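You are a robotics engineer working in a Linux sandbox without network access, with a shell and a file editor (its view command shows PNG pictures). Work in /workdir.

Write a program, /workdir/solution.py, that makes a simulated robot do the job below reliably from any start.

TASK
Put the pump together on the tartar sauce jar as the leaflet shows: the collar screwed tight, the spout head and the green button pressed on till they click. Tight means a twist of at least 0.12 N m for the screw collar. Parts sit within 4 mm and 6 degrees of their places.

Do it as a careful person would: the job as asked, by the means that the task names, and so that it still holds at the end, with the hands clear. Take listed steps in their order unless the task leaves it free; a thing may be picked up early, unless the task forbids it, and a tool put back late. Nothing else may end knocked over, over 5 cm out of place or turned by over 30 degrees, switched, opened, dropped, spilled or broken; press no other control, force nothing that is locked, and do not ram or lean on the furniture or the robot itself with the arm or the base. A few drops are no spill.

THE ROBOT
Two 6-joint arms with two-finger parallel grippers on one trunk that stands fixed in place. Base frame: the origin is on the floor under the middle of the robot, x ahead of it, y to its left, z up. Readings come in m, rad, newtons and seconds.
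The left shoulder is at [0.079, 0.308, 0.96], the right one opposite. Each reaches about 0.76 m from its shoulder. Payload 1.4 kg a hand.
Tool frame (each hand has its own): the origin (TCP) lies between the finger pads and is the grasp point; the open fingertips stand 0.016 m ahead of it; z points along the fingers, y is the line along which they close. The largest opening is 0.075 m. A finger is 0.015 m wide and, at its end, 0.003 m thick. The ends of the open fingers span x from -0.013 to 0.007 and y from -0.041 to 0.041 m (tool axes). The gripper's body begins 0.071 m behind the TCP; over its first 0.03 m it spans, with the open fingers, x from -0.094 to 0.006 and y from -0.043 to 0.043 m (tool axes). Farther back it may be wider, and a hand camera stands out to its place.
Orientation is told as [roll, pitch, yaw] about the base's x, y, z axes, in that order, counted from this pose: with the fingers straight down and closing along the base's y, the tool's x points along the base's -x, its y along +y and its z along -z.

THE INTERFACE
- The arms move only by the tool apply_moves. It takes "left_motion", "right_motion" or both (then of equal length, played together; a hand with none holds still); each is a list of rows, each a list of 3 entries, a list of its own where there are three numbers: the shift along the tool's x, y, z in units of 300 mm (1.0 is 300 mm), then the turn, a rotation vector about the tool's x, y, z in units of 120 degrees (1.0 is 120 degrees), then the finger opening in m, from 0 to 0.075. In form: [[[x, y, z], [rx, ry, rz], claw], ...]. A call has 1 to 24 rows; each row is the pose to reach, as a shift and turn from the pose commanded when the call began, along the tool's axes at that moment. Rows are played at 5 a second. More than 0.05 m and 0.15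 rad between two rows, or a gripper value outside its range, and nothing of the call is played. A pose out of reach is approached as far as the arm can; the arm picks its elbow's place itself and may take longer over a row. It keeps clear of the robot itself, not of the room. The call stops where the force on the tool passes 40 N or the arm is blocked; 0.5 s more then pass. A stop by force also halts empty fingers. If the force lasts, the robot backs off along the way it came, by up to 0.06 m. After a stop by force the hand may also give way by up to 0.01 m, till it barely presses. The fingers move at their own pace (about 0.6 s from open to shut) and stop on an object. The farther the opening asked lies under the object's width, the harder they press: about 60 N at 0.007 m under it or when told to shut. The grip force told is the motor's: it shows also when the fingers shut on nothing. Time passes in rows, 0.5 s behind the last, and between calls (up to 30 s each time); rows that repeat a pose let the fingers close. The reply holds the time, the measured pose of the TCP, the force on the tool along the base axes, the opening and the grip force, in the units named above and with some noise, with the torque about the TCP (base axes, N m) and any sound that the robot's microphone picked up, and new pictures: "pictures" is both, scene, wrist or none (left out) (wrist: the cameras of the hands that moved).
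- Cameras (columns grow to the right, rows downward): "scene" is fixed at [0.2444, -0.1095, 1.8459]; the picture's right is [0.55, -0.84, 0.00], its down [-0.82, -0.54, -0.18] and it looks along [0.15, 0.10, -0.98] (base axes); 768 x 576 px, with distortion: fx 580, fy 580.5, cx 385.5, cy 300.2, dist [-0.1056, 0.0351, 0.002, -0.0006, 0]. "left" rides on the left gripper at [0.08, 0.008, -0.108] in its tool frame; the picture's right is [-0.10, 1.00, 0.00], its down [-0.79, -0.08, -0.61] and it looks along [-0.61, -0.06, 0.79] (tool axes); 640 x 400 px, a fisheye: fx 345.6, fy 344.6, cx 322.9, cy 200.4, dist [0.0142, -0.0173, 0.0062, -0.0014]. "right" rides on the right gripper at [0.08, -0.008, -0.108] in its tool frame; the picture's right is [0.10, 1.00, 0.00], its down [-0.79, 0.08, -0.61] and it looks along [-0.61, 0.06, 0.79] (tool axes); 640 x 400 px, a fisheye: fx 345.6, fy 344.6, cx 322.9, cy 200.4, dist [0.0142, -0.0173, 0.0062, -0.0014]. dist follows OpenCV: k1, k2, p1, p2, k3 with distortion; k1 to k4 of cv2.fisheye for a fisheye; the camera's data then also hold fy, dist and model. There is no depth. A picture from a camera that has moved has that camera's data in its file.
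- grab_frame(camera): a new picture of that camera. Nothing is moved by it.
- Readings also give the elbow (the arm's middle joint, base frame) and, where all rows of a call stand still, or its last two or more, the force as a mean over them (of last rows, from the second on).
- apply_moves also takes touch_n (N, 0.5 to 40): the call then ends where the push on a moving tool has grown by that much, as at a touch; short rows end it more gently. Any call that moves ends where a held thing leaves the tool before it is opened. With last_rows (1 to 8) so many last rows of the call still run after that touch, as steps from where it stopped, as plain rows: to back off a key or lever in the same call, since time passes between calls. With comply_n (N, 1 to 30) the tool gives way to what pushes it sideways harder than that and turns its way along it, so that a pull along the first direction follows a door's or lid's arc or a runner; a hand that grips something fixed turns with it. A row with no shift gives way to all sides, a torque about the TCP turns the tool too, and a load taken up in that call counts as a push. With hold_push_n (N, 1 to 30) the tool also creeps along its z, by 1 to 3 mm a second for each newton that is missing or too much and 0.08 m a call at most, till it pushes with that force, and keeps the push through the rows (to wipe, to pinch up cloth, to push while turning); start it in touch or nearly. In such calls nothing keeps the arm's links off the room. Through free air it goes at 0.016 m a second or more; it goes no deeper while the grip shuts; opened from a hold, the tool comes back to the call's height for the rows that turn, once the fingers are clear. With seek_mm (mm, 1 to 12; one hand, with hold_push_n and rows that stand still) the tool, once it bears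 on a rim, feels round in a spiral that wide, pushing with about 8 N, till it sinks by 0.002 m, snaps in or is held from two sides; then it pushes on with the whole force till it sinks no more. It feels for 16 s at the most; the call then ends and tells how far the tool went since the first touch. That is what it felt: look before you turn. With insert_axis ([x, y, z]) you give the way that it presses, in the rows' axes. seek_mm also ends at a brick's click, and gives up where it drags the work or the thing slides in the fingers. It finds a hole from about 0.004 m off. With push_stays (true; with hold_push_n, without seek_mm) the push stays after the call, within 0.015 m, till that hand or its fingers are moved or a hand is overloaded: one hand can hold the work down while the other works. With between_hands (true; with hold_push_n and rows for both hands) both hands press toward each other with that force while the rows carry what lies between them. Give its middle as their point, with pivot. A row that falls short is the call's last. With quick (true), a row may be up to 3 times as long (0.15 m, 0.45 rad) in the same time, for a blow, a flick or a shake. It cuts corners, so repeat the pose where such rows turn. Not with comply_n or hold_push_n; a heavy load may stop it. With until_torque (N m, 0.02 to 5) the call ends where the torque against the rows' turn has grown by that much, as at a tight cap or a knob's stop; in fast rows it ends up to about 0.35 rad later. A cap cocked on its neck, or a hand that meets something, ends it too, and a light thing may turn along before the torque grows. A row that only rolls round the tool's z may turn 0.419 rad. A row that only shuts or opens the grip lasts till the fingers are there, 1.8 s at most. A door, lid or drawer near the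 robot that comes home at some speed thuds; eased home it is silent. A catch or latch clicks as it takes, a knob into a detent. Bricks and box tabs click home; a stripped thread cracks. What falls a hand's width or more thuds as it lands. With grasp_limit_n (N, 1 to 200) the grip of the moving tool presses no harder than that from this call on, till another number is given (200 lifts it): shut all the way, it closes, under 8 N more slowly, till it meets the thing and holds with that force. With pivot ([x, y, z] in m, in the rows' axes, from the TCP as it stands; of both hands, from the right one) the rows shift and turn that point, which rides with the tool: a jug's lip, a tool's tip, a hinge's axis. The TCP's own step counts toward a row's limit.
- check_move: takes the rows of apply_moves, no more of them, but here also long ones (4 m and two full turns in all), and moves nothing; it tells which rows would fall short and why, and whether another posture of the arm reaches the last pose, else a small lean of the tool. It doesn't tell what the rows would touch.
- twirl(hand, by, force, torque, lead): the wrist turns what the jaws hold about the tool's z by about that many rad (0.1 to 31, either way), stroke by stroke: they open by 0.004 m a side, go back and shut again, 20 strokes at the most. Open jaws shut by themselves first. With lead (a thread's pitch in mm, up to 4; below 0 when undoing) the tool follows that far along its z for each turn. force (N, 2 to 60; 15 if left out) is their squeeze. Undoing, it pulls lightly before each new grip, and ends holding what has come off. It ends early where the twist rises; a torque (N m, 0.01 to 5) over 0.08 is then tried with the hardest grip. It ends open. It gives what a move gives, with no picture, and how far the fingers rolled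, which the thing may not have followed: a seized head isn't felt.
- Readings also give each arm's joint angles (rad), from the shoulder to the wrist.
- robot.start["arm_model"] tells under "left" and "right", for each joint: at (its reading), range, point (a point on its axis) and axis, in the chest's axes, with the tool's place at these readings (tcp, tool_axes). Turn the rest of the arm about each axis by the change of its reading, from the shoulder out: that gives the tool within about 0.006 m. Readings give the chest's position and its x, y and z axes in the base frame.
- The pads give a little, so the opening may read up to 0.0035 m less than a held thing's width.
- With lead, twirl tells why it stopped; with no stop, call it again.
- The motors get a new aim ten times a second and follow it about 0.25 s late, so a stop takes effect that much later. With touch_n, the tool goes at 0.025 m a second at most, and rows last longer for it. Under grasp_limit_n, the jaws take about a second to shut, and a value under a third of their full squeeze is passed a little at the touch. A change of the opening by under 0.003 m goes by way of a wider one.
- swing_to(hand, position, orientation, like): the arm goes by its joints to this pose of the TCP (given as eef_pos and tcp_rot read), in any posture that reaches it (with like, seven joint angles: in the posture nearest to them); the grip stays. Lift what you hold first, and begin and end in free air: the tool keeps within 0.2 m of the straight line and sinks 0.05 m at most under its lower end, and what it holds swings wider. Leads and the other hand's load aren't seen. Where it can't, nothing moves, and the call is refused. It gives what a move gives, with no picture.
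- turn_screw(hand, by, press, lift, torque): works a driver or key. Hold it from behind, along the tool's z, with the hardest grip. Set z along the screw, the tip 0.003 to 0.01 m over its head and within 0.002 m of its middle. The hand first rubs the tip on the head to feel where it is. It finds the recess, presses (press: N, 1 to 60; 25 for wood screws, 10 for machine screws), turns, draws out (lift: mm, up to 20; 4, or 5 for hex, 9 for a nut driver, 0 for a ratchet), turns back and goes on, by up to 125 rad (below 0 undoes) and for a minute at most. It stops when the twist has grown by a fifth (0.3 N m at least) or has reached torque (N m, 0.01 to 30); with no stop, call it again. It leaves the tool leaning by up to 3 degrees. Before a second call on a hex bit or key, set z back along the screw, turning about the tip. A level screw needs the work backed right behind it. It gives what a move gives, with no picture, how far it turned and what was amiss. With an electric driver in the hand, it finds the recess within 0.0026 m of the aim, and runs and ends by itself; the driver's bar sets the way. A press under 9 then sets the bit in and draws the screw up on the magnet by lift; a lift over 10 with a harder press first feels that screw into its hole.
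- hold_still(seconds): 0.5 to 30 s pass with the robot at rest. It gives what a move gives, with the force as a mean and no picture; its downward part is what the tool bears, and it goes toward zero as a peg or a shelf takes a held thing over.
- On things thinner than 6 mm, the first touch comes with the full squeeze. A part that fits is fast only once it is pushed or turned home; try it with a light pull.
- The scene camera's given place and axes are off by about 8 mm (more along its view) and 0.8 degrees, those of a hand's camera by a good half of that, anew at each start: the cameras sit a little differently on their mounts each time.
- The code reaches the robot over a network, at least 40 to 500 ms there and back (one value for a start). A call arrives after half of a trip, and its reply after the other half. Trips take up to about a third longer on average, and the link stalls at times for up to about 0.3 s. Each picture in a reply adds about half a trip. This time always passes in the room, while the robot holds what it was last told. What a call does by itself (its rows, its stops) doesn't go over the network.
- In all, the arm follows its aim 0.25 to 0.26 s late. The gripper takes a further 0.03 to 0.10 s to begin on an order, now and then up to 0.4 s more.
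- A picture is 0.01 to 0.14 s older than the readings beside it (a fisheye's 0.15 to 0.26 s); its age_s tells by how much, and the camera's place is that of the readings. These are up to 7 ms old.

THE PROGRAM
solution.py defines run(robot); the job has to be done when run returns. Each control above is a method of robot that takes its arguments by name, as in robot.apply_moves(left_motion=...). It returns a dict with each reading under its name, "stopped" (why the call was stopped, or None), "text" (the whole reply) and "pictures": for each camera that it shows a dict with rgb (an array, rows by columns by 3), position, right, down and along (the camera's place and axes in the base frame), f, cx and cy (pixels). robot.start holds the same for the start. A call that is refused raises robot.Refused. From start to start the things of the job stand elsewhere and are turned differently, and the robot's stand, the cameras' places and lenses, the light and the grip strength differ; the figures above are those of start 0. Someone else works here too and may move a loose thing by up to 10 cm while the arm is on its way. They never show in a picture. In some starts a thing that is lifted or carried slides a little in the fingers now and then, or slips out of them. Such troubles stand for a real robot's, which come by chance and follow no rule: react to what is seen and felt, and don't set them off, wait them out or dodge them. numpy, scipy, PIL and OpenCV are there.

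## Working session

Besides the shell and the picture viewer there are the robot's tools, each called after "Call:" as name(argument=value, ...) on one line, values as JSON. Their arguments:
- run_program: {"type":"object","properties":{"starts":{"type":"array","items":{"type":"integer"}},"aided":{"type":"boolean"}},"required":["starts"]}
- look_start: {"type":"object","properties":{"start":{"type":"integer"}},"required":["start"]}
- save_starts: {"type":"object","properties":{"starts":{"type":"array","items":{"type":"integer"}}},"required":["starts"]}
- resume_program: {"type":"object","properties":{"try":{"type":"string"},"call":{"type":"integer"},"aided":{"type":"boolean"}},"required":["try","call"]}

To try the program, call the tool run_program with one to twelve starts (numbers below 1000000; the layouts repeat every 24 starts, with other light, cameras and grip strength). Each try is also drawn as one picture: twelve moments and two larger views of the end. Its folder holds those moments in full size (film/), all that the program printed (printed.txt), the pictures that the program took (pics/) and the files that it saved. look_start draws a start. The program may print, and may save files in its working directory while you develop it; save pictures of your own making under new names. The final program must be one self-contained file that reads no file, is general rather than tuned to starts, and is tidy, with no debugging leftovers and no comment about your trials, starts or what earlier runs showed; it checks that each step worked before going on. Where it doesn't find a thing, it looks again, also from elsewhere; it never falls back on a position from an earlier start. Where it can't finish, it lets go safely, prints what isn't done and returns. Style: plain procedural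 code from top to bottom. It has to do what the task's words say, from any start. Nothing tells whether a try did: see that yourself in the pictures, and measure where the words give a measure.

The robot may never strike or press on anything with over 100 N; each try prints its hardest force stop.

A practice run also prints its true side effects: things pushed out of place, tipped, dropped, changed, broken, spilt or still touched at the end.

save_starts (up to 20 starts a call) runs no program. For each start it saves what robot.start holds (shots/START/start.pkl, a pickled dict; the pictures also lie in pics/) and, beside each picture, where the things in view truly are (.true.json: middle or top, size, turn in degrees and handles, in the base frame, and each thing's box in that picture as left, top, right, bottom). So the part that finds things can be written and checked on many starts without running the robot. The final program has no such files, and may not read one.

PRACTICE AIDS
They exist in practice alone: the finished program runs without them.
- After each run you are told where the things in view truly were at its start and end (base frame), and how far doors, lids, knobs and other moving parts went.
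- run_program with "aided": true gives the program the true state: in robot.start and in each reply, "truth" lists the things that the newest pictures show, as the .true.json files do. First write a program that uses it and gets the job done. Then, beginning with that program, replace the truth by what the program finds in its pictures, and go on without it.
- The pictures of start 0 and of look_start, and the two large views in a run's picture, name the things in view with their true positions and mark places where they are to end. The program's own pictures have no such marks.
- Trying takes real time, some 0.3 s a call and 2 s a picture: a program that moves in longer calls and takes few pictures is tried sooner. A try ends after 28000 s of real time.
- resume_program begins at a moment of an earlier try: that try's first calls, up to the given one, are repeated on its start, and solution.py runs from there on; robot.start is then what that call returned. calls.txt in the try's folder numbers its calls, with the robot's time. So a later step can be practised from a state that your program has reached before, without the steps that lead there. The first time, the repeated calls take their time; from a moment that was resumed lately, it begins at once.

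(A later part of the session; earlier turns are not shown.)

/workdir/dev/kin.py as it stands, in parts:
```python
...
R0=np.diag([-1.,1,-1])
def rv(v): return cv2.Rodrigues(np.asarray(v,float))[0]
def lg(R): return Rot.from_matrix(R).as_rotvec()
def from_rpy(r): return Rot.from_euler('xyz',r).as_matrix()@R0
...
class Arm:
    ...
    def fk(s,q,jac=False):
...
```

```bash
cd /workdir; ls runs; python3 -c "
import pickle
st,log=pickle.load(open('runs/005_start1/log.pkl','rb'))
print(str(log[3]['truth'])[:700])
"; ls runs/005_start1/pics | head -14
```

```text
003_start1
004_start1
004_start3
004_start8
005_start1
005_start12
005_start25
[{'name': 'steel sauce jar', 'centre': [0.619, -0.034, 0.802], 'size': [0.128, 0.128, 0.125], 'yaw': 178.0, 'tilt': 0, 'foot_top_z': [0.74, 0.865]}, {'name': 'square jar lid', 'centre': [0.554, 0.259, 0.765], 'size': [0.111, 0.111, 0.035], 'yaw': 32.0, 'tilt': 0, 'foot_top_z': [0.748, 0.783]}, {'name': 'pump barrel', 'centre': [0.346, 0.106, 0.807], 'size': [0.042, 0.042, 0.134], 'yaw': 129.0, 'tilt': 0, 'foot_top_z': [0.74, 0.874]}, {'name': 'valve ball', 'centre': [0.311, -0.202, 0.747], 'size': [0.014, 0.014, 0.014], 'yaw': -91.0, 'tilt': 0, 'foot_top_z': [0.74, 0.754]}, {'name': 'pump spring', 'centre': [0.348, -0.116, 0.775], 'size': [0.023, 0.022, 0.07], 'yaw': 145.0, 'tilt': 0, 'foot_
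000_left.json
000_left.png
000_right.json
000_right.png
000_scene.json
000_scene.png
003_left.json
003_left.png
003_right.json
003_right.png
005_left.json
005_left.png
005_right.json
005_right.png
```

```bash
cd /workdir && cat > dev/cam.py <<'EOF'
import numpy as np, cv2
def camR(p):
    U,_,V=np.linalg.svd(np.array([p['right'],p['down'],p['along']]).T); return U@V
def proj_c(p,X):
    d=p['dist']
    if p['model']=='fisheye':
        r=np.hypot(X[...,0],X[...,1])+1e-12; t=np.arctan2(r,X[...,2]); t2=t*t
        s=t*(1+t2*(d[0]+t2*(d[1]+t2*(d[2]+t2*d[3]))))/r; s=np.where(t<1.5,s,1e3/r)
        x,y=X[...,0]*s,X[...,1]*s
    else:
        z=np.maximum(X[...,2],1e-3);a,b=X[...,0]/z,X[...,1]/z; r2=np.minimum(a*a+b*b,2); k=1+r2*(d[0]+r2*(d[1]+r2*d[4]))
        x=a*k+2*d[2]*a*b+d[3]*(r2+2*a*a); y=b*k+d[2]*(r2+2*b*b)+2*d[3]*a*b
    return np.stack([p['f']*x+p['cx'],p['fy']*y+p['cy']],-1)
def rays_c(p,uv):
    K=np.array([[p['f'],0,p['cx']],[0,p['fy'],p['cy']],[0,0,1]]); uv=np.asarray(uv,float).reshape(-1,1,2)
    n=(cv2.fisheye.undistortPoints if p['model']=='fisheye' else cv2.undistortPoints)(uv,K,np.array(p['dist'],float)).reshape(-1,2)
    v=np.c_[n,np.ones(len(n))]; return v/np.linalg.norm(v,axis=1)[:,None]
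def ortho(p,c,R,img,z=0.74,res=0.001,box=(0.2,0.95,-0.65,0.65)):
    xs=np.arange(box[1],box[0],-res);ys=np.arange(box[3],box[2],-res)
    X=np.stack(np.broadcast_arrays(xs[:,None],ys[None,:],z),-1)
    uv=proj_c(p,(X-c)@R).astype(np.float32)
    return cv2.remap(img,uv[...,0],uv[...,1],cv2.INTER_LINEAR),uv,X
EOF
cat > dev/sfm.py <<'EOF'
import sys,pickle; sys.path.insert(0,'/workdir/dev')
from kin import *; from cam import *
from scipy.optimize import least_squares
from scipy.sparse import lil_matrix
run=sys.argv[1]
st,log=pickle.load(open(f'/workdir/runs/{run}/log.pkl','rb'))
truth=st['truth']
V=[]
sift=cv2.SIFT_create(1500,contrastThreshold=0.02)
for r in log:
    for h in ('left','right'):
        p=r['pictures'][h]; img=p['rgb']; c=np.array(p['position']);R=camR(p)
        o,uv,X=ortho(p,c,R,img,res=0.0012)
        f=o.astype(np.float32); wood=((f[...,0]-f[...,2])>0.2*f[...,0])&(f[...,0]>70)&(X[...,0]>0.26)&(np.linalg.norm(X-c,axis=-1)<0.75)
        wood=cv2.erode(wood.astype(np.uint8),np.ones((9,9),np.uint8))
        g=np.log(f.sum(-1)+10); w=wood.astype(np.float32)
        m=cv2.GaussianBlur(g*w,(0,0),12)/(cv2.GaussianBlur(w,(0,0),12)+1e-6)
        g=np.clip(128+(g-m)*w*1500,0,255).astype(np.uint8)
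        k,d=sift.detectAndCompute(g,cv2.erode(wood,np.ones((7,7),np.uint8)))
        pt=np.array([a.pt for a in k]); P=np.c_[0.95-pt[:,1]*.0012,0.65-pt[:,0]*.0012,np.full(len(pt),.74)]
        V.append(dict(h=h,p=p,c=c,R=R,P=P,d=d,uv=proj_c(p,(P-c)@R),r=r))
cv2.imwrite('/workdir/pics/g.png',g)
print([len(v['P']) for v in V])
M=[]
bf=cv2.BFMatcher()
for i in range(len(V)):
    for j in range(i):
        a,b=V[i],V[j]
        mask=(np.linalg.norm(a['P'][:,None,:2]-b['P'][None,:,:2],axis=-1)<0.07).astype(np.uint8)
        m=[x[0] for x in bf.knnMatch(a['d'],b['d'],2,mask) if len(x)==2 and x[0].distance<.7*x[1].distance]
        if len(m)<15: continue
        ia=np.array([x.queryIdx for x in m]);ib=np.array([x.trainIdx for x in m])
        Hm,inl=cv2.findHomography(a['P'][ia,:2],b['P'][ib,:2],cv2.RANSAC,0.0015)
        if Hm is None or inl.sum()<14: continue
        k=np.flatnonzero(inl); k=np.random.permutation(k)[:30]
        M.append((i,j,rays_c(a['p'],a['uv'][ia[k]]),rays_c(b['p'],b['uv'][ib[k]])))
print(len(M),'pairs',sum(len(m[2]) for m in M))
# anchors
AN=[]
for i,v in enumerate(V):
    f=v['p']['rgb'].astype(np.float32)
    for t in truth:
        if t['name']=='portion ring': m=(f[...,2]>1.5*f[...,0])&(f[...,2]-f[...,0]>25)
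        elif t['name']=='push button': m=(f[...,1]>1.3*f[...,0])&(f[...,1]-f[...,0]>15)&(f[...,1]>1.2*f[...,2])
        else: continue
        u=proj_c(v['p'],(np.array(t['centre'])-v['c'])@v['R']); dist=np.linalg.norm(np.array(t['centre'])-v['c'])
        n,l,s,ce=cv2.connectedComponentsWithStats(m.astype(np.uint8))
        for k in range(1,n):
            w=t['size'][0]/dist*345
            if np.linalg.norm(ce[k]-u)<45 and s[k,4]>.3*w*w and abs(s[k,2]/w-1)<.25 and s[k,0]>2 and s[k,1]>2 and s[k,0]+s[k,2]<638 and s[k,1]+s[k,3]<398:
                hull=cv2.convexHull(np.argwhere(l==k)[:,::-1].astype(np.int32)); mm=cv2.moments(hull)
                AN.append((i,np.array(t['centre']),np.array([mm['m10'],mm['m01']])/mm['m00']))
print(len(AN),'anchors')
I=np.concatenate([[m[0]]*len(m[2]) for m in M]);Jx=np.concatenate([[m[1]]*len(m[2]) for m in M]);RA=np.vstack([m[2] for m in M]);RB=np.vstack([m[3] for m in M])
C0=np.array([v['c'] for v in V]);R0s=np.array([v['R'] for v in V])
def poses(x):
    x=x.reshape(-1,6); return C0+x[:,:3],Rot.from_rotvec(x[:,3:]).as_matrix()@R0s
def res(x):
    C,R=poses(x)
    da=np.einsum('nij,nj->ni',R[I],RA); P=C[I]+da*((.74-C[I,2])/da[:,2])[:,None]
    db=np.einsum('nji,nj->ni',R[Jx],P-C[Jx]); db/=np.linalg.norm(db,axis=1)[:,None]
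    r=[((db-RB)[:,:2]*345).ravel()]
    r.append(np.concatenate([proj_c(V[i]['p'],(X-C[i])@R[i])-u for i,X,u in AN]))
    r.append((x.reshape(-1,6)/np.array([.05]*3+[.3]*3)).ravel())
    return np.concatenate(r)
n=len(V);S=lil_matrix((len(I)*2+len(AN)*2+6*n,6*n),dtype=int)
for k in range(len(I)): S[2*k:2*k+2,6*I[k]:6*I[k]+6]=1;S[2*k:2*k+2,6*Jx[k]:6*Jx[k]+6]=1
o=2*len(I)
for k,a in enumerate(AN): S[o+2*k:o+2*k+2,6*a[0]:6*a[0]+6]=1
o+=2*len(AN)
for k in range(6*n): S[o+k,k]=1
from scipy.optimize._numdiff import approx_derivative,group_columns
S=S.tocsr();gc=group_columns(S);x=np.zeros(6*n)
for it in range(25):
    r=res(x);Jm=approx_derivative(res,x,'2-point',sparsity=(S,gc)); w=1/(1+(r/max(1,20*.6**it))**2); w[o:]=1
    JW=Jm.multiply(w[:,None]).tocsr(); x=x-np.linalg.solve((Jm.T@JW).toarray(),JW.T@r)
r=res(x); print('median px',np.median(abs(r[:2*len(I)])),np.median(abs(r[2*len(I):o])))
C,R=poses(x); cov=np.sqrt(np.diag(np.linalg.inv((Jm.T@JW).toarray()))).reshape(-1,6)*.5
out=[]
for i,v in enumerate(V):
    h=v['h'];r=v['r']
    out.append(dict(h=h,c=C[i],R=R[i],c0=C0[i],R0=R0s[i],p=np.array(r[h+'_eef_pos']),Rt=from_rpy(r[h+'_tcp_rot']),q=np.array(r[h+'_joint angles'])[J],qc=r['qc'][h],sd=cov[i]))
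pickle.dump(out,open(f'/workdir/runs/{run}/sfm.pkl','wb'))
EOF
time python3 dev/sfm.py 005_start1; python3 -c "
import sys,pickle; sys.path.insert(0,'dev')
from kin import *
np.set_printoptions(suppress=True,precision=1,linewidth=150)
o=pickle.load(open('runs/005_start1/sfm.pkl','rb'))
for h in ('left','right'):
  for v in [v for v in o if v['h']==h][:9]:
    dR=v['R']@v['R0'].T; tcp=v['c']+dR@(v['p']-v['c0'])
    print(h,v['q'],'tcp err',(tcp-v['p'])*1e3,'rot',np.degrees(lg(dR)),'tool',np.degrees(v['Rt'].T@lg(dR)),'sd',round(v['sd'][:3].max()*1e3,1))
"
```

```text
[1319, 1309, 1267, 1409, 1275, 1285, 1293, 1319, 1254, 1254, 1327, 1258, 1286, 1397, 1247, 1348, 1310, 1285, 1321, 1284, 1310, 1271, 1314, 1256, 1290, 1310, 1352, 1300, 1289, 1299, 1265, 1249, 1307, 1217, 1284, 1361, 1291, 1342, 1287, 1259, 1342, 1292, 1309, 1331, 1312, 1259, 1337, 1267, 1261, 1379, 1303, 1354]
608 pairs 16229
102 anchors
median px 0.22351100585312972 0.3652275980608053
left [-0.2  0.5  1.3  1.3  1.8 -0.1] tcp err [1.6 0.9 3.7] rot [-1.3  0.6 -3.3] tool [1.3 0.1 3.3] sd 0.5
left [ 0.2 -0.2  1.9  1.1  1.3 -0.4] tcp err [2.1 2.7 2.4] rot [ 0.4 -0.7 -3. ] tool [0.7 0.1 3. ] sd 0.5
left [ 0.4  0.2  1.6  1.1  1.5 -0.4] tcp err [2.7 0.6 2.8] rot [ 0.5  0.2 -3.3] tool [0.9 0.1 3.2] sd 0.5
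left [ 0.2  0.3  1.3  1.3  1.5 -0.4] tcp err [ 2.3 -1.3  3.5] rot [ 0.4 -0.2 -3.7] tool [ 0.6 -0.   3.7] sd 0.5
left [ 0.7  0.2  1.5  1.4  1.7 -0.6] tcp err [ 4.5 -4.9  1.7] rot [ 0.1  1.1 -3. ] tool [0.9 0.1 3.1] sd 0.6
left [-0.   0.6  1.   1.3  1.1 -0.5] tcp err [2.2 1.5 2. ] rot [ 0.4 -1.  -3.2] tool [0.8 0.1 3.3] sd 0.5
left [ 0.4 -0.1  1.9  1.2  1.4 -0.2] tcp err [3.7 1.1 2.4] rot [-0.3 -0.  -3.4] tool [0.8 0.2 3.3] sd 0.5
left [ 0.3 -0.3  2.1  0.9  1.7 -0.2] tcp err [ 0.4 -1.6  3.4] rot [ 0.8  0.4 -3.6] tool [0.9 0.2 3.6] sd 0.5
left [-0.4  0.1  1.5  1.4  1.5 -0.5] tcp err [2.7 0.3 3.2] rot [-0.9 -0.5 -3.5] tool [ 1.1 -0.4  3.4] sd 0.6
right [-0.2  0.2  1.6  1.3  1.6  0. ] tcp err [-0.4  7.2  3.8] rot [ 0.4 -0.1 -1.8] tool [-0.3  0.1  1.8] sd 0.4
right [-0.1  0.6  1.   1.1  1.7  0. ] tcp err [-4.   6.4  1.8] rot [ 1.   0.2 -1.7] tool [-0.2  0.5  1.9] sd 0.6
right [ 0.2 -0.4  2.1  1.1  1.7 -0.4] tcp err [-7.6  4.   1.9] rot [ 0.1  0.2 -2. ] tool [0.2 0.4 1.9] sd 0.4
right [-0.4 -0.2  1.9  1.1  1.4 -0.1] tcp err [-2.2  8.6  3. ] rot [ 0.8  0.2 -1.5] tool [-0.2  0.2  1.7] sd 0.4
right [-0.2  0.   1.7  1.4  1.3 -0.1] tcp err [-2.3  6.   5.1] rot [ 0.1  0.3 -2. ] tool [ 0.1 -0.1  2.1] sd 0.4
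right [-0.1 -0.1  1.9  1.3  1.4 -0.5] tcp err [-5.5  4.4  4.7] rot [ 0.1  0.6 -2. ] tool [-0.2  0.2  2.1] sd 0.4
right [-0.2  0.8  0.6  1.4  1.3 -0.5] tcp err [-6.3  6.   3.6] rot [ 0.7  1.  -1.4] tool [-0.2  0.6  1.7] sd 0.5
right [-0.1  0.2  1.6  1.   1.6 -0.2] tcp err [-5.6  5.6  1.7] rot [ 0.9  0.5 -1.7] tool [-0.3  0.5  1.9] sd 0.4
right [ 0.2  0.3  1.6  1.3  1.6 -0.7] tcp err [-5.8  2.   5.4] rot [-0.3  0.2 -2. ] tool [0.  0.4 2. ] sd 0.4
real	3m21.763s
user	3m30.009s
sys	0m3.650s
```

```bash
cd /workdir && export OMP_NUM_THREADS=1 OPENBLAS_NUM_THREADS=1; (python3 dev/sfm.py 005_start25 | tail -1 & python3 dev/sfm.py 005_start12 | tail -1; wait); cat > dev/fitcal.py <<'EOF'
import sys,pickle; sys.path.insert(0,'dev')
from kin import *
from scipy.optimize import least_squares
np.set_printoptions(suppress=True,precision=2,linewidth=170)
for run in ['005_start1','005_start25','005_start12']:
  o=pickle.load(open(f'runs/{run}/sfm.pkl','rb')); st,_=pickle.load(open(f'runs/{run}/log.pkl','rb'))
  for h in ('left','right'):
    A=Arm(st,h); V=[v for v in o if v['h']==h and v['sd'][:3].max()<0.002]
    for v in V:
        v['J'],v['ax'],v['pt']=A.fk(v['q'],True)[2:]
        tau=v['J'][2]; v['tau']=tau; v['s']=np.tanh((v['qc']-v['q'])/0.005)
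    def res(x,mode):
        r=[]
        for v in V:
            dq=x[6:12]*(mode>0)+x[12:18]*v['tau']*(mode>1)+x[18:24]*v['s']*(mode>2)
            d=v['J']@dq; d[:3]+=v['Rt']@x[:3]+x[24:27]*(mode>0); d[3:]+=v['Rt']@x[3:6]
            dR=v['R']@v['R0'].T; tcp=v['c']+dR@(v['p']-v['c0'])
            r.append(np.r_[(tcp-v['p']-d[:3])*1e3,np.degrees(lg(dR)-d[3:])*4])
        return np.r_[np.concatenate(r),x[:6]*10,x[6:12]*50,x[12:18]*10,x[18:24]*50,x[24:]*[1000,1000,1000]]
    for mode in range(4):
        s=least_squares(res,np.zeros(27),args=(mode,)); r=s.fun[:-27].reshape(-1,6); x=s.x
        print(run,h,mode,'rms mm',r[:,:3].std(0),'deg',r[:,3:].std(0)/4,*(['tool',x[:3]*1e3,np.degrees(x[3:6])] if mode<2 else []),*([x[6*mode:6*mode+6]*1e3] if mode else []))
EOF
python3 dev/fitcal.py
```

```text
median px 0.25087185374128984 0.46408433728252874
median px 0.23432490532135059 0.39120038355532927
005_start1 left 0 rms mm [1.3  1.34 0.75] deg [0.26 0.18 0.21] tool [-2.49  1.49 -2.69] [0.95 0.01 3.35]
005_start1 left 1 rms mm [0.62 1.02 0.47] deg [0.24 0.15 0.22] tool [-2.84  4.15 -6.94] [ 0.47 -0.25  3.31] [-1.09  0.72 11.79 -5.38 -7.29 -2.17]
005_start1 left 2 rms mm [0.47 0.99 0.45] deg [0.21 0.11 0.21] [ -0.    -9.34 -17.85 -41.53 -67.38 -73.53]
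005_start1 left 3 rms mm [0.45 0.44 0.41] deg [0.18 0.1  0.09] [-3.91 -0.77  0.32 -0.36 -1.58 -2.24]
005_start1 right 0 rms mm [0.79 1.14 0.83] deg [0.35 0.28 0.18] tool [ 2.56  6.9  -4.  ] [0.08 0.44 1.84]
005_start1 right 1 rms mm [0.5  1.06 0.8 ] deg [0.36 0.23 0.18] tool [ 1.99  6.91 -6.59] [-0.33  0.33  1.93] [ 3.05 -3.61  8.86 -5.96  8.09  1.21]
005_start1 right 2 rms mm [0.4  0.9  0.72] deg [0.36 0.14 0.18] [ -0.    -8.36   4.59 -72.89  50.18  -5.31]
005_start1 right 3 rms mm [0.45 0.64 0.67] deg [0.32 0.13 0.11] [-3.23 -0.64 -0.26 -0.95 -3.11 -2.17]
005_start25 left 0 rms mm [0.97 1.11 0.73] deg [0.28 0.2  0.21] tool [3.87 0.83 0.13] [0.62 0.4  2.99]
005_start25 left 1 rms mm [0.55 0.84 0.55] deg [0.26 0.19 0.21] tool [ 3.71  2.34 -2.9 ] [0.22 0.17 3.08] [-2.77  0.68  8.3  -2.66 -6.11 -1.43]
005_start25 left 2 rms mm [0.46 0.81 0.51] deg [0.21 0.14 0.2 ] [  0.   -10.93 -21.6  -37.29 -85.06 -44.54]
005_start25 left 3 rms mm [0.39 0.41 0.49] deg [0.19 0.12 0.09] [-3.48 -0.99  0.35 -0.75 -1.8  -1.87]
005_start25 right 0 rms mm [0.98 0.97 0.77] deg [0.37 0.25 0.22] tool [2.45 1.64 3.13] [0.35 0.85 0.98]
005_start25 right 1 rms mm [0.61 0.86 0.69] deg [0.37 0.21 0.22] tool [ 0.67  3.39 -0.  ] [-0.1   0.63  0.97] [ 0.39 -2.45 12.04 -8.35  8.89  0.52]
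005_start25 right 2 rms mm [0.58 0.78 0.63] deg [0.36 0.12 0.22] [  0.    -7.74  -6.43 -51.17  51.01 -21.04]
005_start25 right 3 rms mm [0.59 0.57 0.61] deg [0.32 0.11 0.1 ] [-3.25 -0.23  0.39 -0.98 -2.85 -2.56]
005_start12 left 0 rms mm [1.15 1.35 0.99] deg [0.42 0.38 0.28] tool [-1.82  1.88  2.01] [-0.33  1.28  0.63]
005_start12 left 1 rms mm [0.6  0.9  0.47] deg [0.31 0.17 0.23] tool [-5.5   0.58 -1.5 ] [ 0.39 -0.26  0.54] [ 2.92  2.87 11.97  8.26 20.64 -0.45]
005_start12 left 2 rms mm [0.51 0.89 0.41] deg [0.3  0.11 0.22] [  0.   -11.9  -29.76 -26.37 -52.24 -37.11]
005_start12 left 3 rms mm [0.43 0.71 0.38] deg [0.28 0.1  0.09] [-3.41 -0.58  0.81 -0.56 -1.65 -2.21]
005_start12 right 0 rms mm [2.15 3.89 3.51] deg [0.81 0.41 0.36] tool [ 2.52 -5.36 -0.43] [-1.    3.64 -1.13]
005_start12 right 1 rms mm [1.3  1.67 2.08] deg [0.29 0.35 0.27] tool [ 0.91 -3.48 -4.56] [-0.55  0.67 -0.7 ] [ 11.29  16.21 -10.68  47.48  10.65  -1.  ]
005_start12 right 2 rms mm [1.17 1.59 1.93] deg [0.3  0.27 0.26] [  0.   -16.87 -42.37 -57.73   9.96 -17.79]
005_start12 right 3 rms mm [1.12 1.29 1.68] deg [0.26 0.25 0.18] [-3.82 -1.3   3.17  1.24 -3.95 -2.73]
```

```bash
cd /workdir && python3 - <<'EOF'
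import pickle,numpy as np,cv2
st,log=pickle.load(open('runs/005_start1/log.pkl','rb'))
out=[]
for k in ([0,1],[3],[2]):
    ims=[r['pictures']['left']['rgb'] for i,r in enumerate(log) if i%4 in k]
    print([r['left_gripper_width'] for i,r in enumerate(log) if i%4 in k][:3])
    m=np.mean(ims,0)[...,::-1]
    m=(255*(m/255)**.6).astype(np.uint8)
    m=cv2.resize(m[130:400,80:580],None,fx=2,fy=2,interpolation=cv2.INTER_CUBIC)
    for x in range(100,580,50): cv2.line(m,((x-80)*2,0),((x-80)*2,8),(0,0,255)); cv2.putText(m,str(x),((x-80)*2-12,20),0,.4,(0,0,255))
    for y in range(150,400,50): cv2.line(m,(0,(y-130)*2),(8,(y-130)*2),(0,0,255)); cv2.putText(m,str(y),(10,(y-130)*2+4),0,.4,(0,0,255))
    out.append(m)
cv2.imwrite('pics/s.png',np.vstack(out))
EOF
```

```text
[0.0748, 0.0748, 0.0749]
[0.0299, 0.03, 0.0298]
[0.0001, 0.0, 0.0001]
```

View /workdir/pics/s.png

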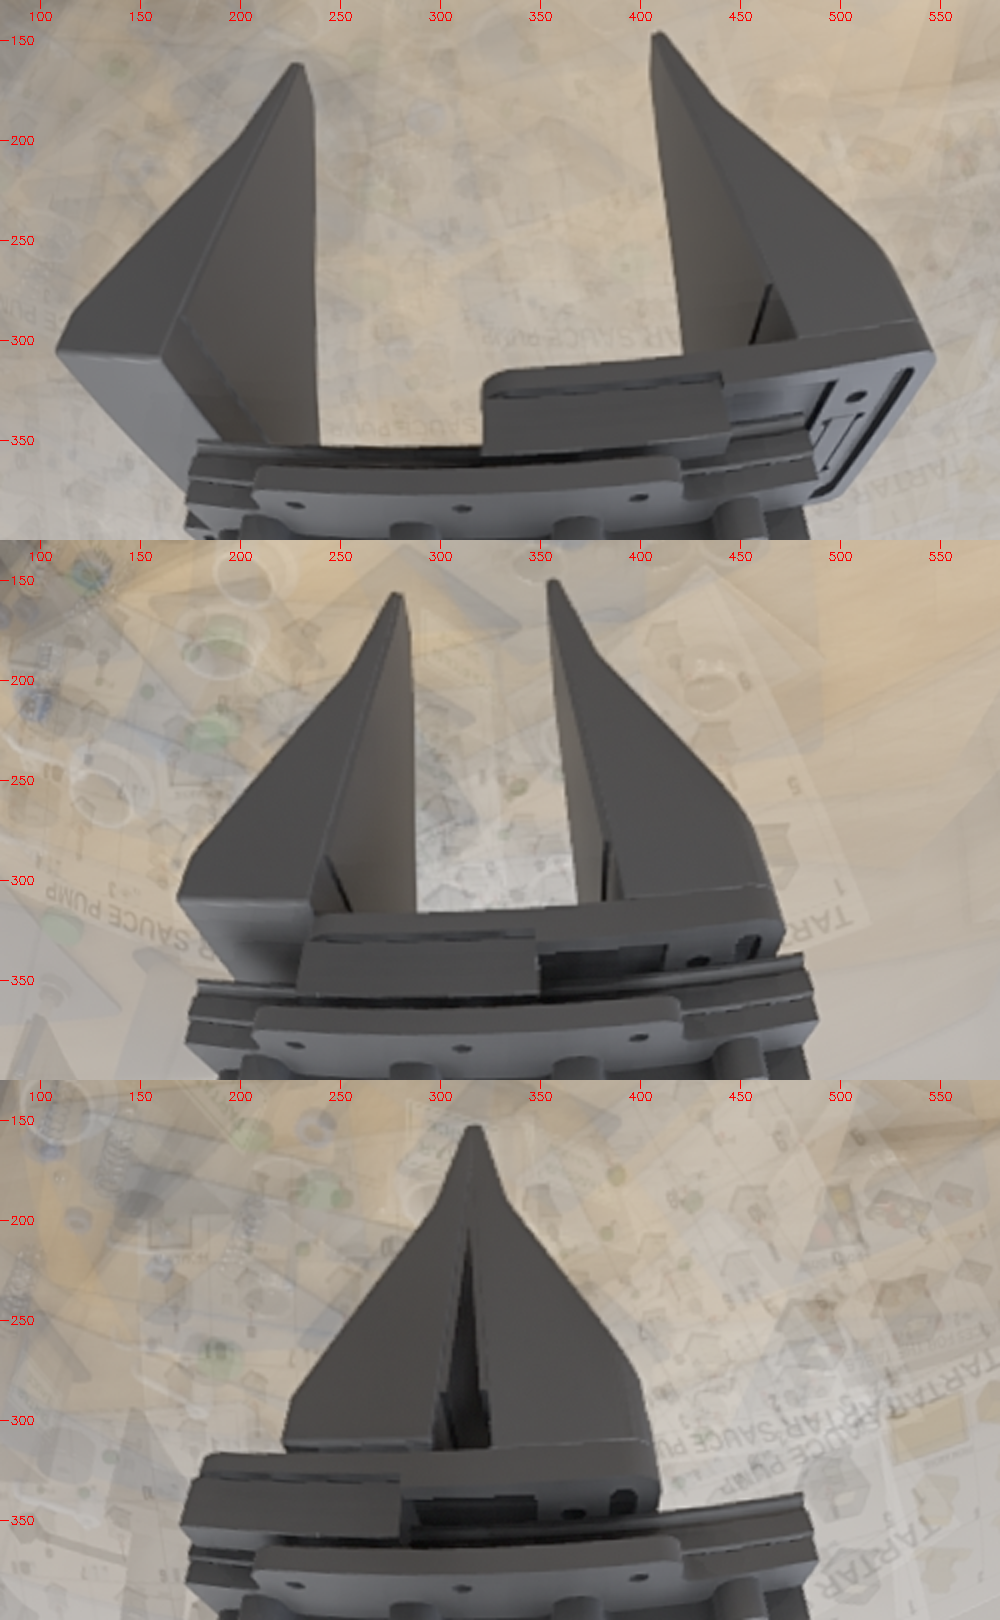

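```bash
cd /workdir && cat > dev/fingers.py <<'EOF'
import sys,pickle; sys.path.insert(0,'dev')
from kin import *; from cam import *
from scipy.optimize import least_squares
np.set_printoptions(suppress=True,precision=2,linewidth=170)
st,log=pickle.load(open('runs/005_start1/log.pkl','rb'))
def nominal(r,h):
    p=r['pictures'][h]; Rt=from_rpy(r[h+'_tcp_rot']); return Rt.T@(p['position']-np.array(r[h+'_eef_pos'])),Rt.T@camR(p)
N={}
for h in ('left','right'):
    a=[nominal(r,h) for r in log]; N[h]=(np.mean([x[0] for x in a],0),Rot.from_matrix([x[1] for x in a]).mean().as_matrix())
    print(h,N[h][0]*1e3,np.round(N[h][1].T,4).tolist(), np.std([x[0] for x in a],0)*1e3)
p=log[0]['pictures']['left']; c,R=N['left']
P={'Atipo':(-1,[(226.5,162.5),(275.5,157),(313.5,153)]),'Atipi':(-1,[(232,162),(281,157)]),'Aknee':(-1,[(200,201),(252.5,198.5),(298,196)]),'Ash':(-1,[(116,287),(175.5,289),(226.5,289.5)]),'Acor':(-1,[(107.5,305.5),(168.5,308),(222,309)]),'Aik':(-1,[(237,180),(285.5,175)]),
'Btipi':(1,[(406,146.5),(353.5,150)]),'Btipo':(1,[(412,146),(359.5,149.5),(321,153)]),'Bknee':(1,[(439,181),(379,187),(333,191)]),'Bsh':(1,[(519,253),(454,268),(399,277.5)]),'Bcor':(1,[(548,306.5),(473,330),(410,340)]),'rack':(1,[(321,323),(229,320),(181,318)]),'Aface':(-1,[(160,307),(236,310),(296,309)])}
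W=[.0748,.03,0]
for n,(s,u) in P.items():
    f=lambda X:np.concatenate([proj_c(p,(X+[0,s*w/2,0]-c)@R)-np.array(v)+.25 for v,w in zip(u,W)])
    r=least_squares(f,[0,0,-.02]); print(n,r.x*1e3,r.fun)
for n,u,y in [('Ain',(240,353),-.0374),('Ain2',(287.5,315.5),-.015),('Ain3',(237.5,250),-.0374),('Bin',(421,305),.0374),('Bin2',(369,312),.015),('Bik',(405,165),.0374),('Bin3',(414,250),.0374)]:
    d=R@rays_c(p,[u])[0]; print(n,(c+d*(y+.0012-c[1])/d[1])*1e3)
EOF
python3 dev/fingers.py
```

```text
left [  79.22    8.42 -108.5 ] [[-0.0976, 0.9952, 0.0001], [-0.7869, -0.0771, -0.6122], [-0.6093, -0.0599, 0.7907]] [0.28 0.27 0.18]
right [  80.64   -8.5  -108.22] [[0.0975, 0.9952, 0.0004], [-0.7871, 0.0774, -0.612], [-0.6091, 0.0594, 0.7909]] [0.42 0.38 0.31]
Atipo [ 9.11 -2.75 14.66] [-0.63 -0.39  1.35 -0.16 -0.75  0.54]
Atipi [ 5.5  -2.2  20.49] [-0.   -0.01  0.    0.01]
Aknee [  7.26  -8.24 -10.49] [-1.15  1.75  2.87 -0.43 -1.76 -1.23]
Ash [  9.57 -24.53 -53.44] [-0.67  0.58  1.27  0.08 -0.68 -0.59]
Acor [ 10.12 -24.23 -60.52] [-0.72 -0.68  1.49  0.32 -0.79  0.29]
Aik [-2.43 -1.22 17.82] [-0.03 -0.28  0.02  0.28]
Btipi [ 7.23 -0.86 18.05] [-0.01 -0.08  0.01  0.08]
Btipo [ 9.56  0.96 13.92] [ 0.46  0.05 -1.08  0.25  0.63 -0.3 ]
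Bknee [  9.26   5.28 -12.24] [ 0.81  1.13 -1.72 -0.23  0.94 -0.88]
Bsh [  5.34  22.35 -47.85] [ 1.86  5.32 -2.28 -0.48  0.83 -4.52]
Bcor [  7.92  21.48 -69.44] [ 2.01  6.12 -1.49 -2.01  0.23 -3.67]
rack [  7.82 -36.76 -62.73] [-1.07 -3.43  2.49  1.48 -1.79  2.21]
Aface [ 10.23  -5.02 -60.7 ] [-0.33  1.22  0.57 -0.4  -0.34 -0.71]
Ain [-41.1  -36.2  -46.72]
Ain2 [-21.36 -13.8  -41.9 ]
Ain3 [-17.36 -36.2  -12.02]
Bin [-46.13  38.6  -25.02]
Bin2 [-52.61  16.2  -21.79]
Bik [-8.25 38.6  27.39]
Bin3 [-34.93  38.6   -2.31]
```

```bash
cd /workdir && cat > dev/fingers2.py <<'EOF'
import sys,pickle; sys.path.insert(0,'dev')
from kin import *; from cam import *
from scipy.optimize import least_squares
from scipy.ndimage import map_coordinates
np.set_printoptions(suppress=True,precision=2,linewidth=170)
def nominal(r,h):
    p=r['pictures'][h]; Rt=from_rpy(r[h+'_tcp_rot']); return Rt.T@(p['position']-np.array(r[h+'_eef_pos'])),Rt.T@camR(p)
D=[]
for s in range(40):
    r=pickle.load(open(f'shots/{s}/start.pkl','rb'))
    for h in ('left','right'):
        p=r['pictures'][h]
        if s<5: print(s,h,nominal(r,h)[0]*1e3,np.round(nominal(r,h)[1][:,2],3),p['f'],p['cx'],p['cy'])
        D.append(dict(h=h,p=p,ims=[(r[h+'_gripper_width'],np.log(p['rgb'].mean(-1)+15))]))
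for run in ['005_start1','005_start25','005_start12']:
    st,log=pickle.load(open(f'runs/{run}/log.pkl','rb'))
    for h in ('left','right'):
        D.append(dict(h=h,p=st['pictures'][h],ims=[(w,np.log(np.median([r['pictures'][h]['rgb'].mean(-1) for i,r in enumerate(log) if i%4 in k],0)+15)) for w,k in ((.0748,[0,1]),(.03,[3]))]))
Rn=np.array([[-0.0976, 0.9952, 0.0], [-0.787, -0.0772, -0.6121], [-0.6092, -0.0597, 0.7908]]).T
def nom(h):
    if h=='left': return np.array([.08,.0085,-.1083]),Rn
    M=np.diag([1,-1,1]); return np.array([.08,-.0085,-.1083]),M@Rn@np.diag([-1,1,1])
V=np.array([[-38,1.5,-15],[-6,0,15],[7,0,16],[8,3,16],[8,7,-11],[8,19,-42]])*1e-3
NS=[10,4,2,8,8]
def pts(V,w):
    P=[];T=[]
    for s in (-1,1):
        W=(V+[0,w/2,0])*[1,s,1]
        for i,n in enumerate(NS):
            t=((np.arange(n)+1)/(n+1))[:,None]; P.append(W[i]+t*(W[i+1]-W[i])); T.append(np.tile((W[i+1]-W[i])*s,(n,1)))
    return np.vstack(P),np.vstack(T)
def pr(d,x,P):
    c,R=nom(d['h']); return proj_c(d['p'],(P-c-x[:3])@(rv(x[3:])@R))
def meas(d,x,V,reach):
    out=[]
    for w,g in d['ims']:
        P,T=pts(V,w);u=pr(d,x,P);t=pr(d,x,P+T*.01)-u;t/=np.linalg.norm(t,axis=1)[:,None];n=np.c_[t[:,1],-t[:,0]]
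        o=np.arange(-reach-1,reach+1.01,.25);S=u[:,None]+o[None,:,None]*n[:,None]
        v=map_coordinates(g,[S[...,1],S[...,0]],order=1,mode='nearest'); G=v[:,6:]-v[:,:-6]; o=o[3:-3]
        k=G.argmax(1); gm=G.max(1); W=np.maximum(G-gm[:,None]*.5,0)*(abs(o[None]-o[k][:,None])<2)
        out.append((w,u+n*((W*o).sum(1)/(W.sum(1)+1e-9))[:,None],n,(gm>.25)*1.))
    return out
def res(d,x,V,m): return np.concatenate([((pr(d,x,pts(V,w)[0])-u)*n).sum(1)*k for w,u,n,k in m])
SD=np.array([.003]*3+[.006]*3)
for d in D: d['x']=np.zeros(6)
for it,reach in enumerate([16,10,5,3,3,2,2,2]):
    for d in D:
        d['m']=meas(d,d['x'],V,reach)
        d['x']=least_squares(lambda x:np.r_[res(d,x,V,d['m']),x/SD*.4],d['x'],loss='soft_l1',f_scale=.5,x_scale=SD).x
    if it<2: continue
    Hh=np.eye(18)/.004**2*.2;g=np.zeros(18);al=[]
    for d in D:
        r=res(d,d['x'],V,d['m']);w=1/np.sqrt(1+(r/.5)**2);al.append(r[r!=0])
        Jx=np.array([res(d,d['x']+e*1e-5,V,d['m'])-r for e in np.eye(6)]).T/1e-5*w[:,None]
        Jv=np.array([res(d,d['x'],V+e.reshape(6,3)*1e-5,d['m'])-r for e in np.eye(18)]).T/1e-5*w[:,None]
        Hx=Jx.T@Jx+np.diag(.16/SD**2);gx=Jx.T@(r*w)+d['x']*.16/SD**2;B=Jv.T@Jx@np.linalg.inv(Hx)
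        Hh+=Jv.T@Jv-B@Jx.T@Jv;g+=Jv.T@(r*w)-B@gx
    for i in (4,7,8,11,2,14,17): Hh[i,i]+=1e12
    V=V-np.linalg.solve(Hh,g).reshape(6,3)
    X=np.array([d['x'] for d in D]); print(it,np.median(abs(np.concatenate(al))),X.mean(0)*1e3,X.std(0)*1e3)
print(V*1e3)
print(np.array([[np.median(abs(res(d,d['x'],V,[m]))) for m in d['m']] for d in D[-6:]]).T, X[-6:]*1e3)
EOF
python3 dev/fingers2.py
```

```text
0 left [  79.1     7.47 -108.29] [-0.61 -0.06  0.79] 345.6 322.9 200.4
0 right [  81.07   -7.97 -107.84] [-0.61  0.06  0.79] 345.6 322.9 200.4
1 left [  79.14    8.38 -108.6 ] [-0.61 -0.06  0.79] 345.6 322.9 200.4
1 right [  80.51   -8.73 -107.92] [-0.61  0.06  0.79] 345.6 322.9 200.4
2 left [  79.07    7.06 -108.99] [-0.61 -0.06  0.79] 345.6 322.9 200.4
2 right [  81.37   -7.39 -107.97] [-0.61  0.06  0.79] 345.6 322.9 200.4
3 left [  80.51    7.3  -108.58] [-0.61 -0.06  0.79] 345.6 322.9 200.4
3 right [  79.1    -6.88 -108.28] [-0.61  0.06  0.79] 345.6 322.9 200.4
4 left [  79.74    8.66 -108.45] [-0.61 -0.06  0.79] 345.6 322.9 200.4
4 right [  79.19   -9.02 -108.26] [-0.61  0.06  0.79] 345.6 322.9 200.4
2 0.3425943261360714 [-1.15  0.46  0.06  0.77 25.61  1.39] [ 3.58  4.32  4.54 21.37 11.57 18.93]
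3 0.13845826575636677 [-0.39  0.14  0.88 -0.33  6.16 -0.31] [3.88 2.38 4.47 5.91 5.72 5.98]
4 0.15351555901363312 [ 0.59  0.19  0.89 -0.33 -6.57  0.16] [3.96 2.45 4.47 4.8  5.29 5.02]
5 0.1333762885069941 [ 0.09  0.13  0.55 -0.51 -1.12 -0.26] [3.91 2.54 4.52 4.96 4.9  5.04]
6 0.12467760516968311 [-0.07  0.15  1.04 -0.56  0.07 -0.27] [3.97 2.62 4.35 4.96 4.83 4.95]
7 0.121394630400395 [-0.01  0.14  1.3  -0.68  0.22 -0.32] [3.96 2.6  4.35 4.94 4.92 4.91]
[[-32.7    0.94 -15.  ]
 [ -6.52  -0.    15.31]
 [  5.24   0.    16.  ]
 [  6.21   2.38  16.  ]
 [  5.97   7.38 -11.  ]
 [  6.25  20.04 -42.  ]]
[[0.14 0.12 0.11 0.19 0.16 0.14]
 [0.15 0.18 0.16 0.12 0.13 0.16]] [[ -2.12   1.75  -1.52   4.41  -4.43  -0.45]
 [  1.32   7.37  -2.34  -5.3    1.56  14.95]
 [  3.59  -1.47   2.24   0.54   1.33  -3.48]
 [ -0.97   3.28   4.59   0.19   8.67   1.71]
 [ -4.46  -1.38   5.36   2.49  -5.54  -1.97]
 [ -1.65  -1.44  -0.01  -0.66   6.95 -10.06]]
```

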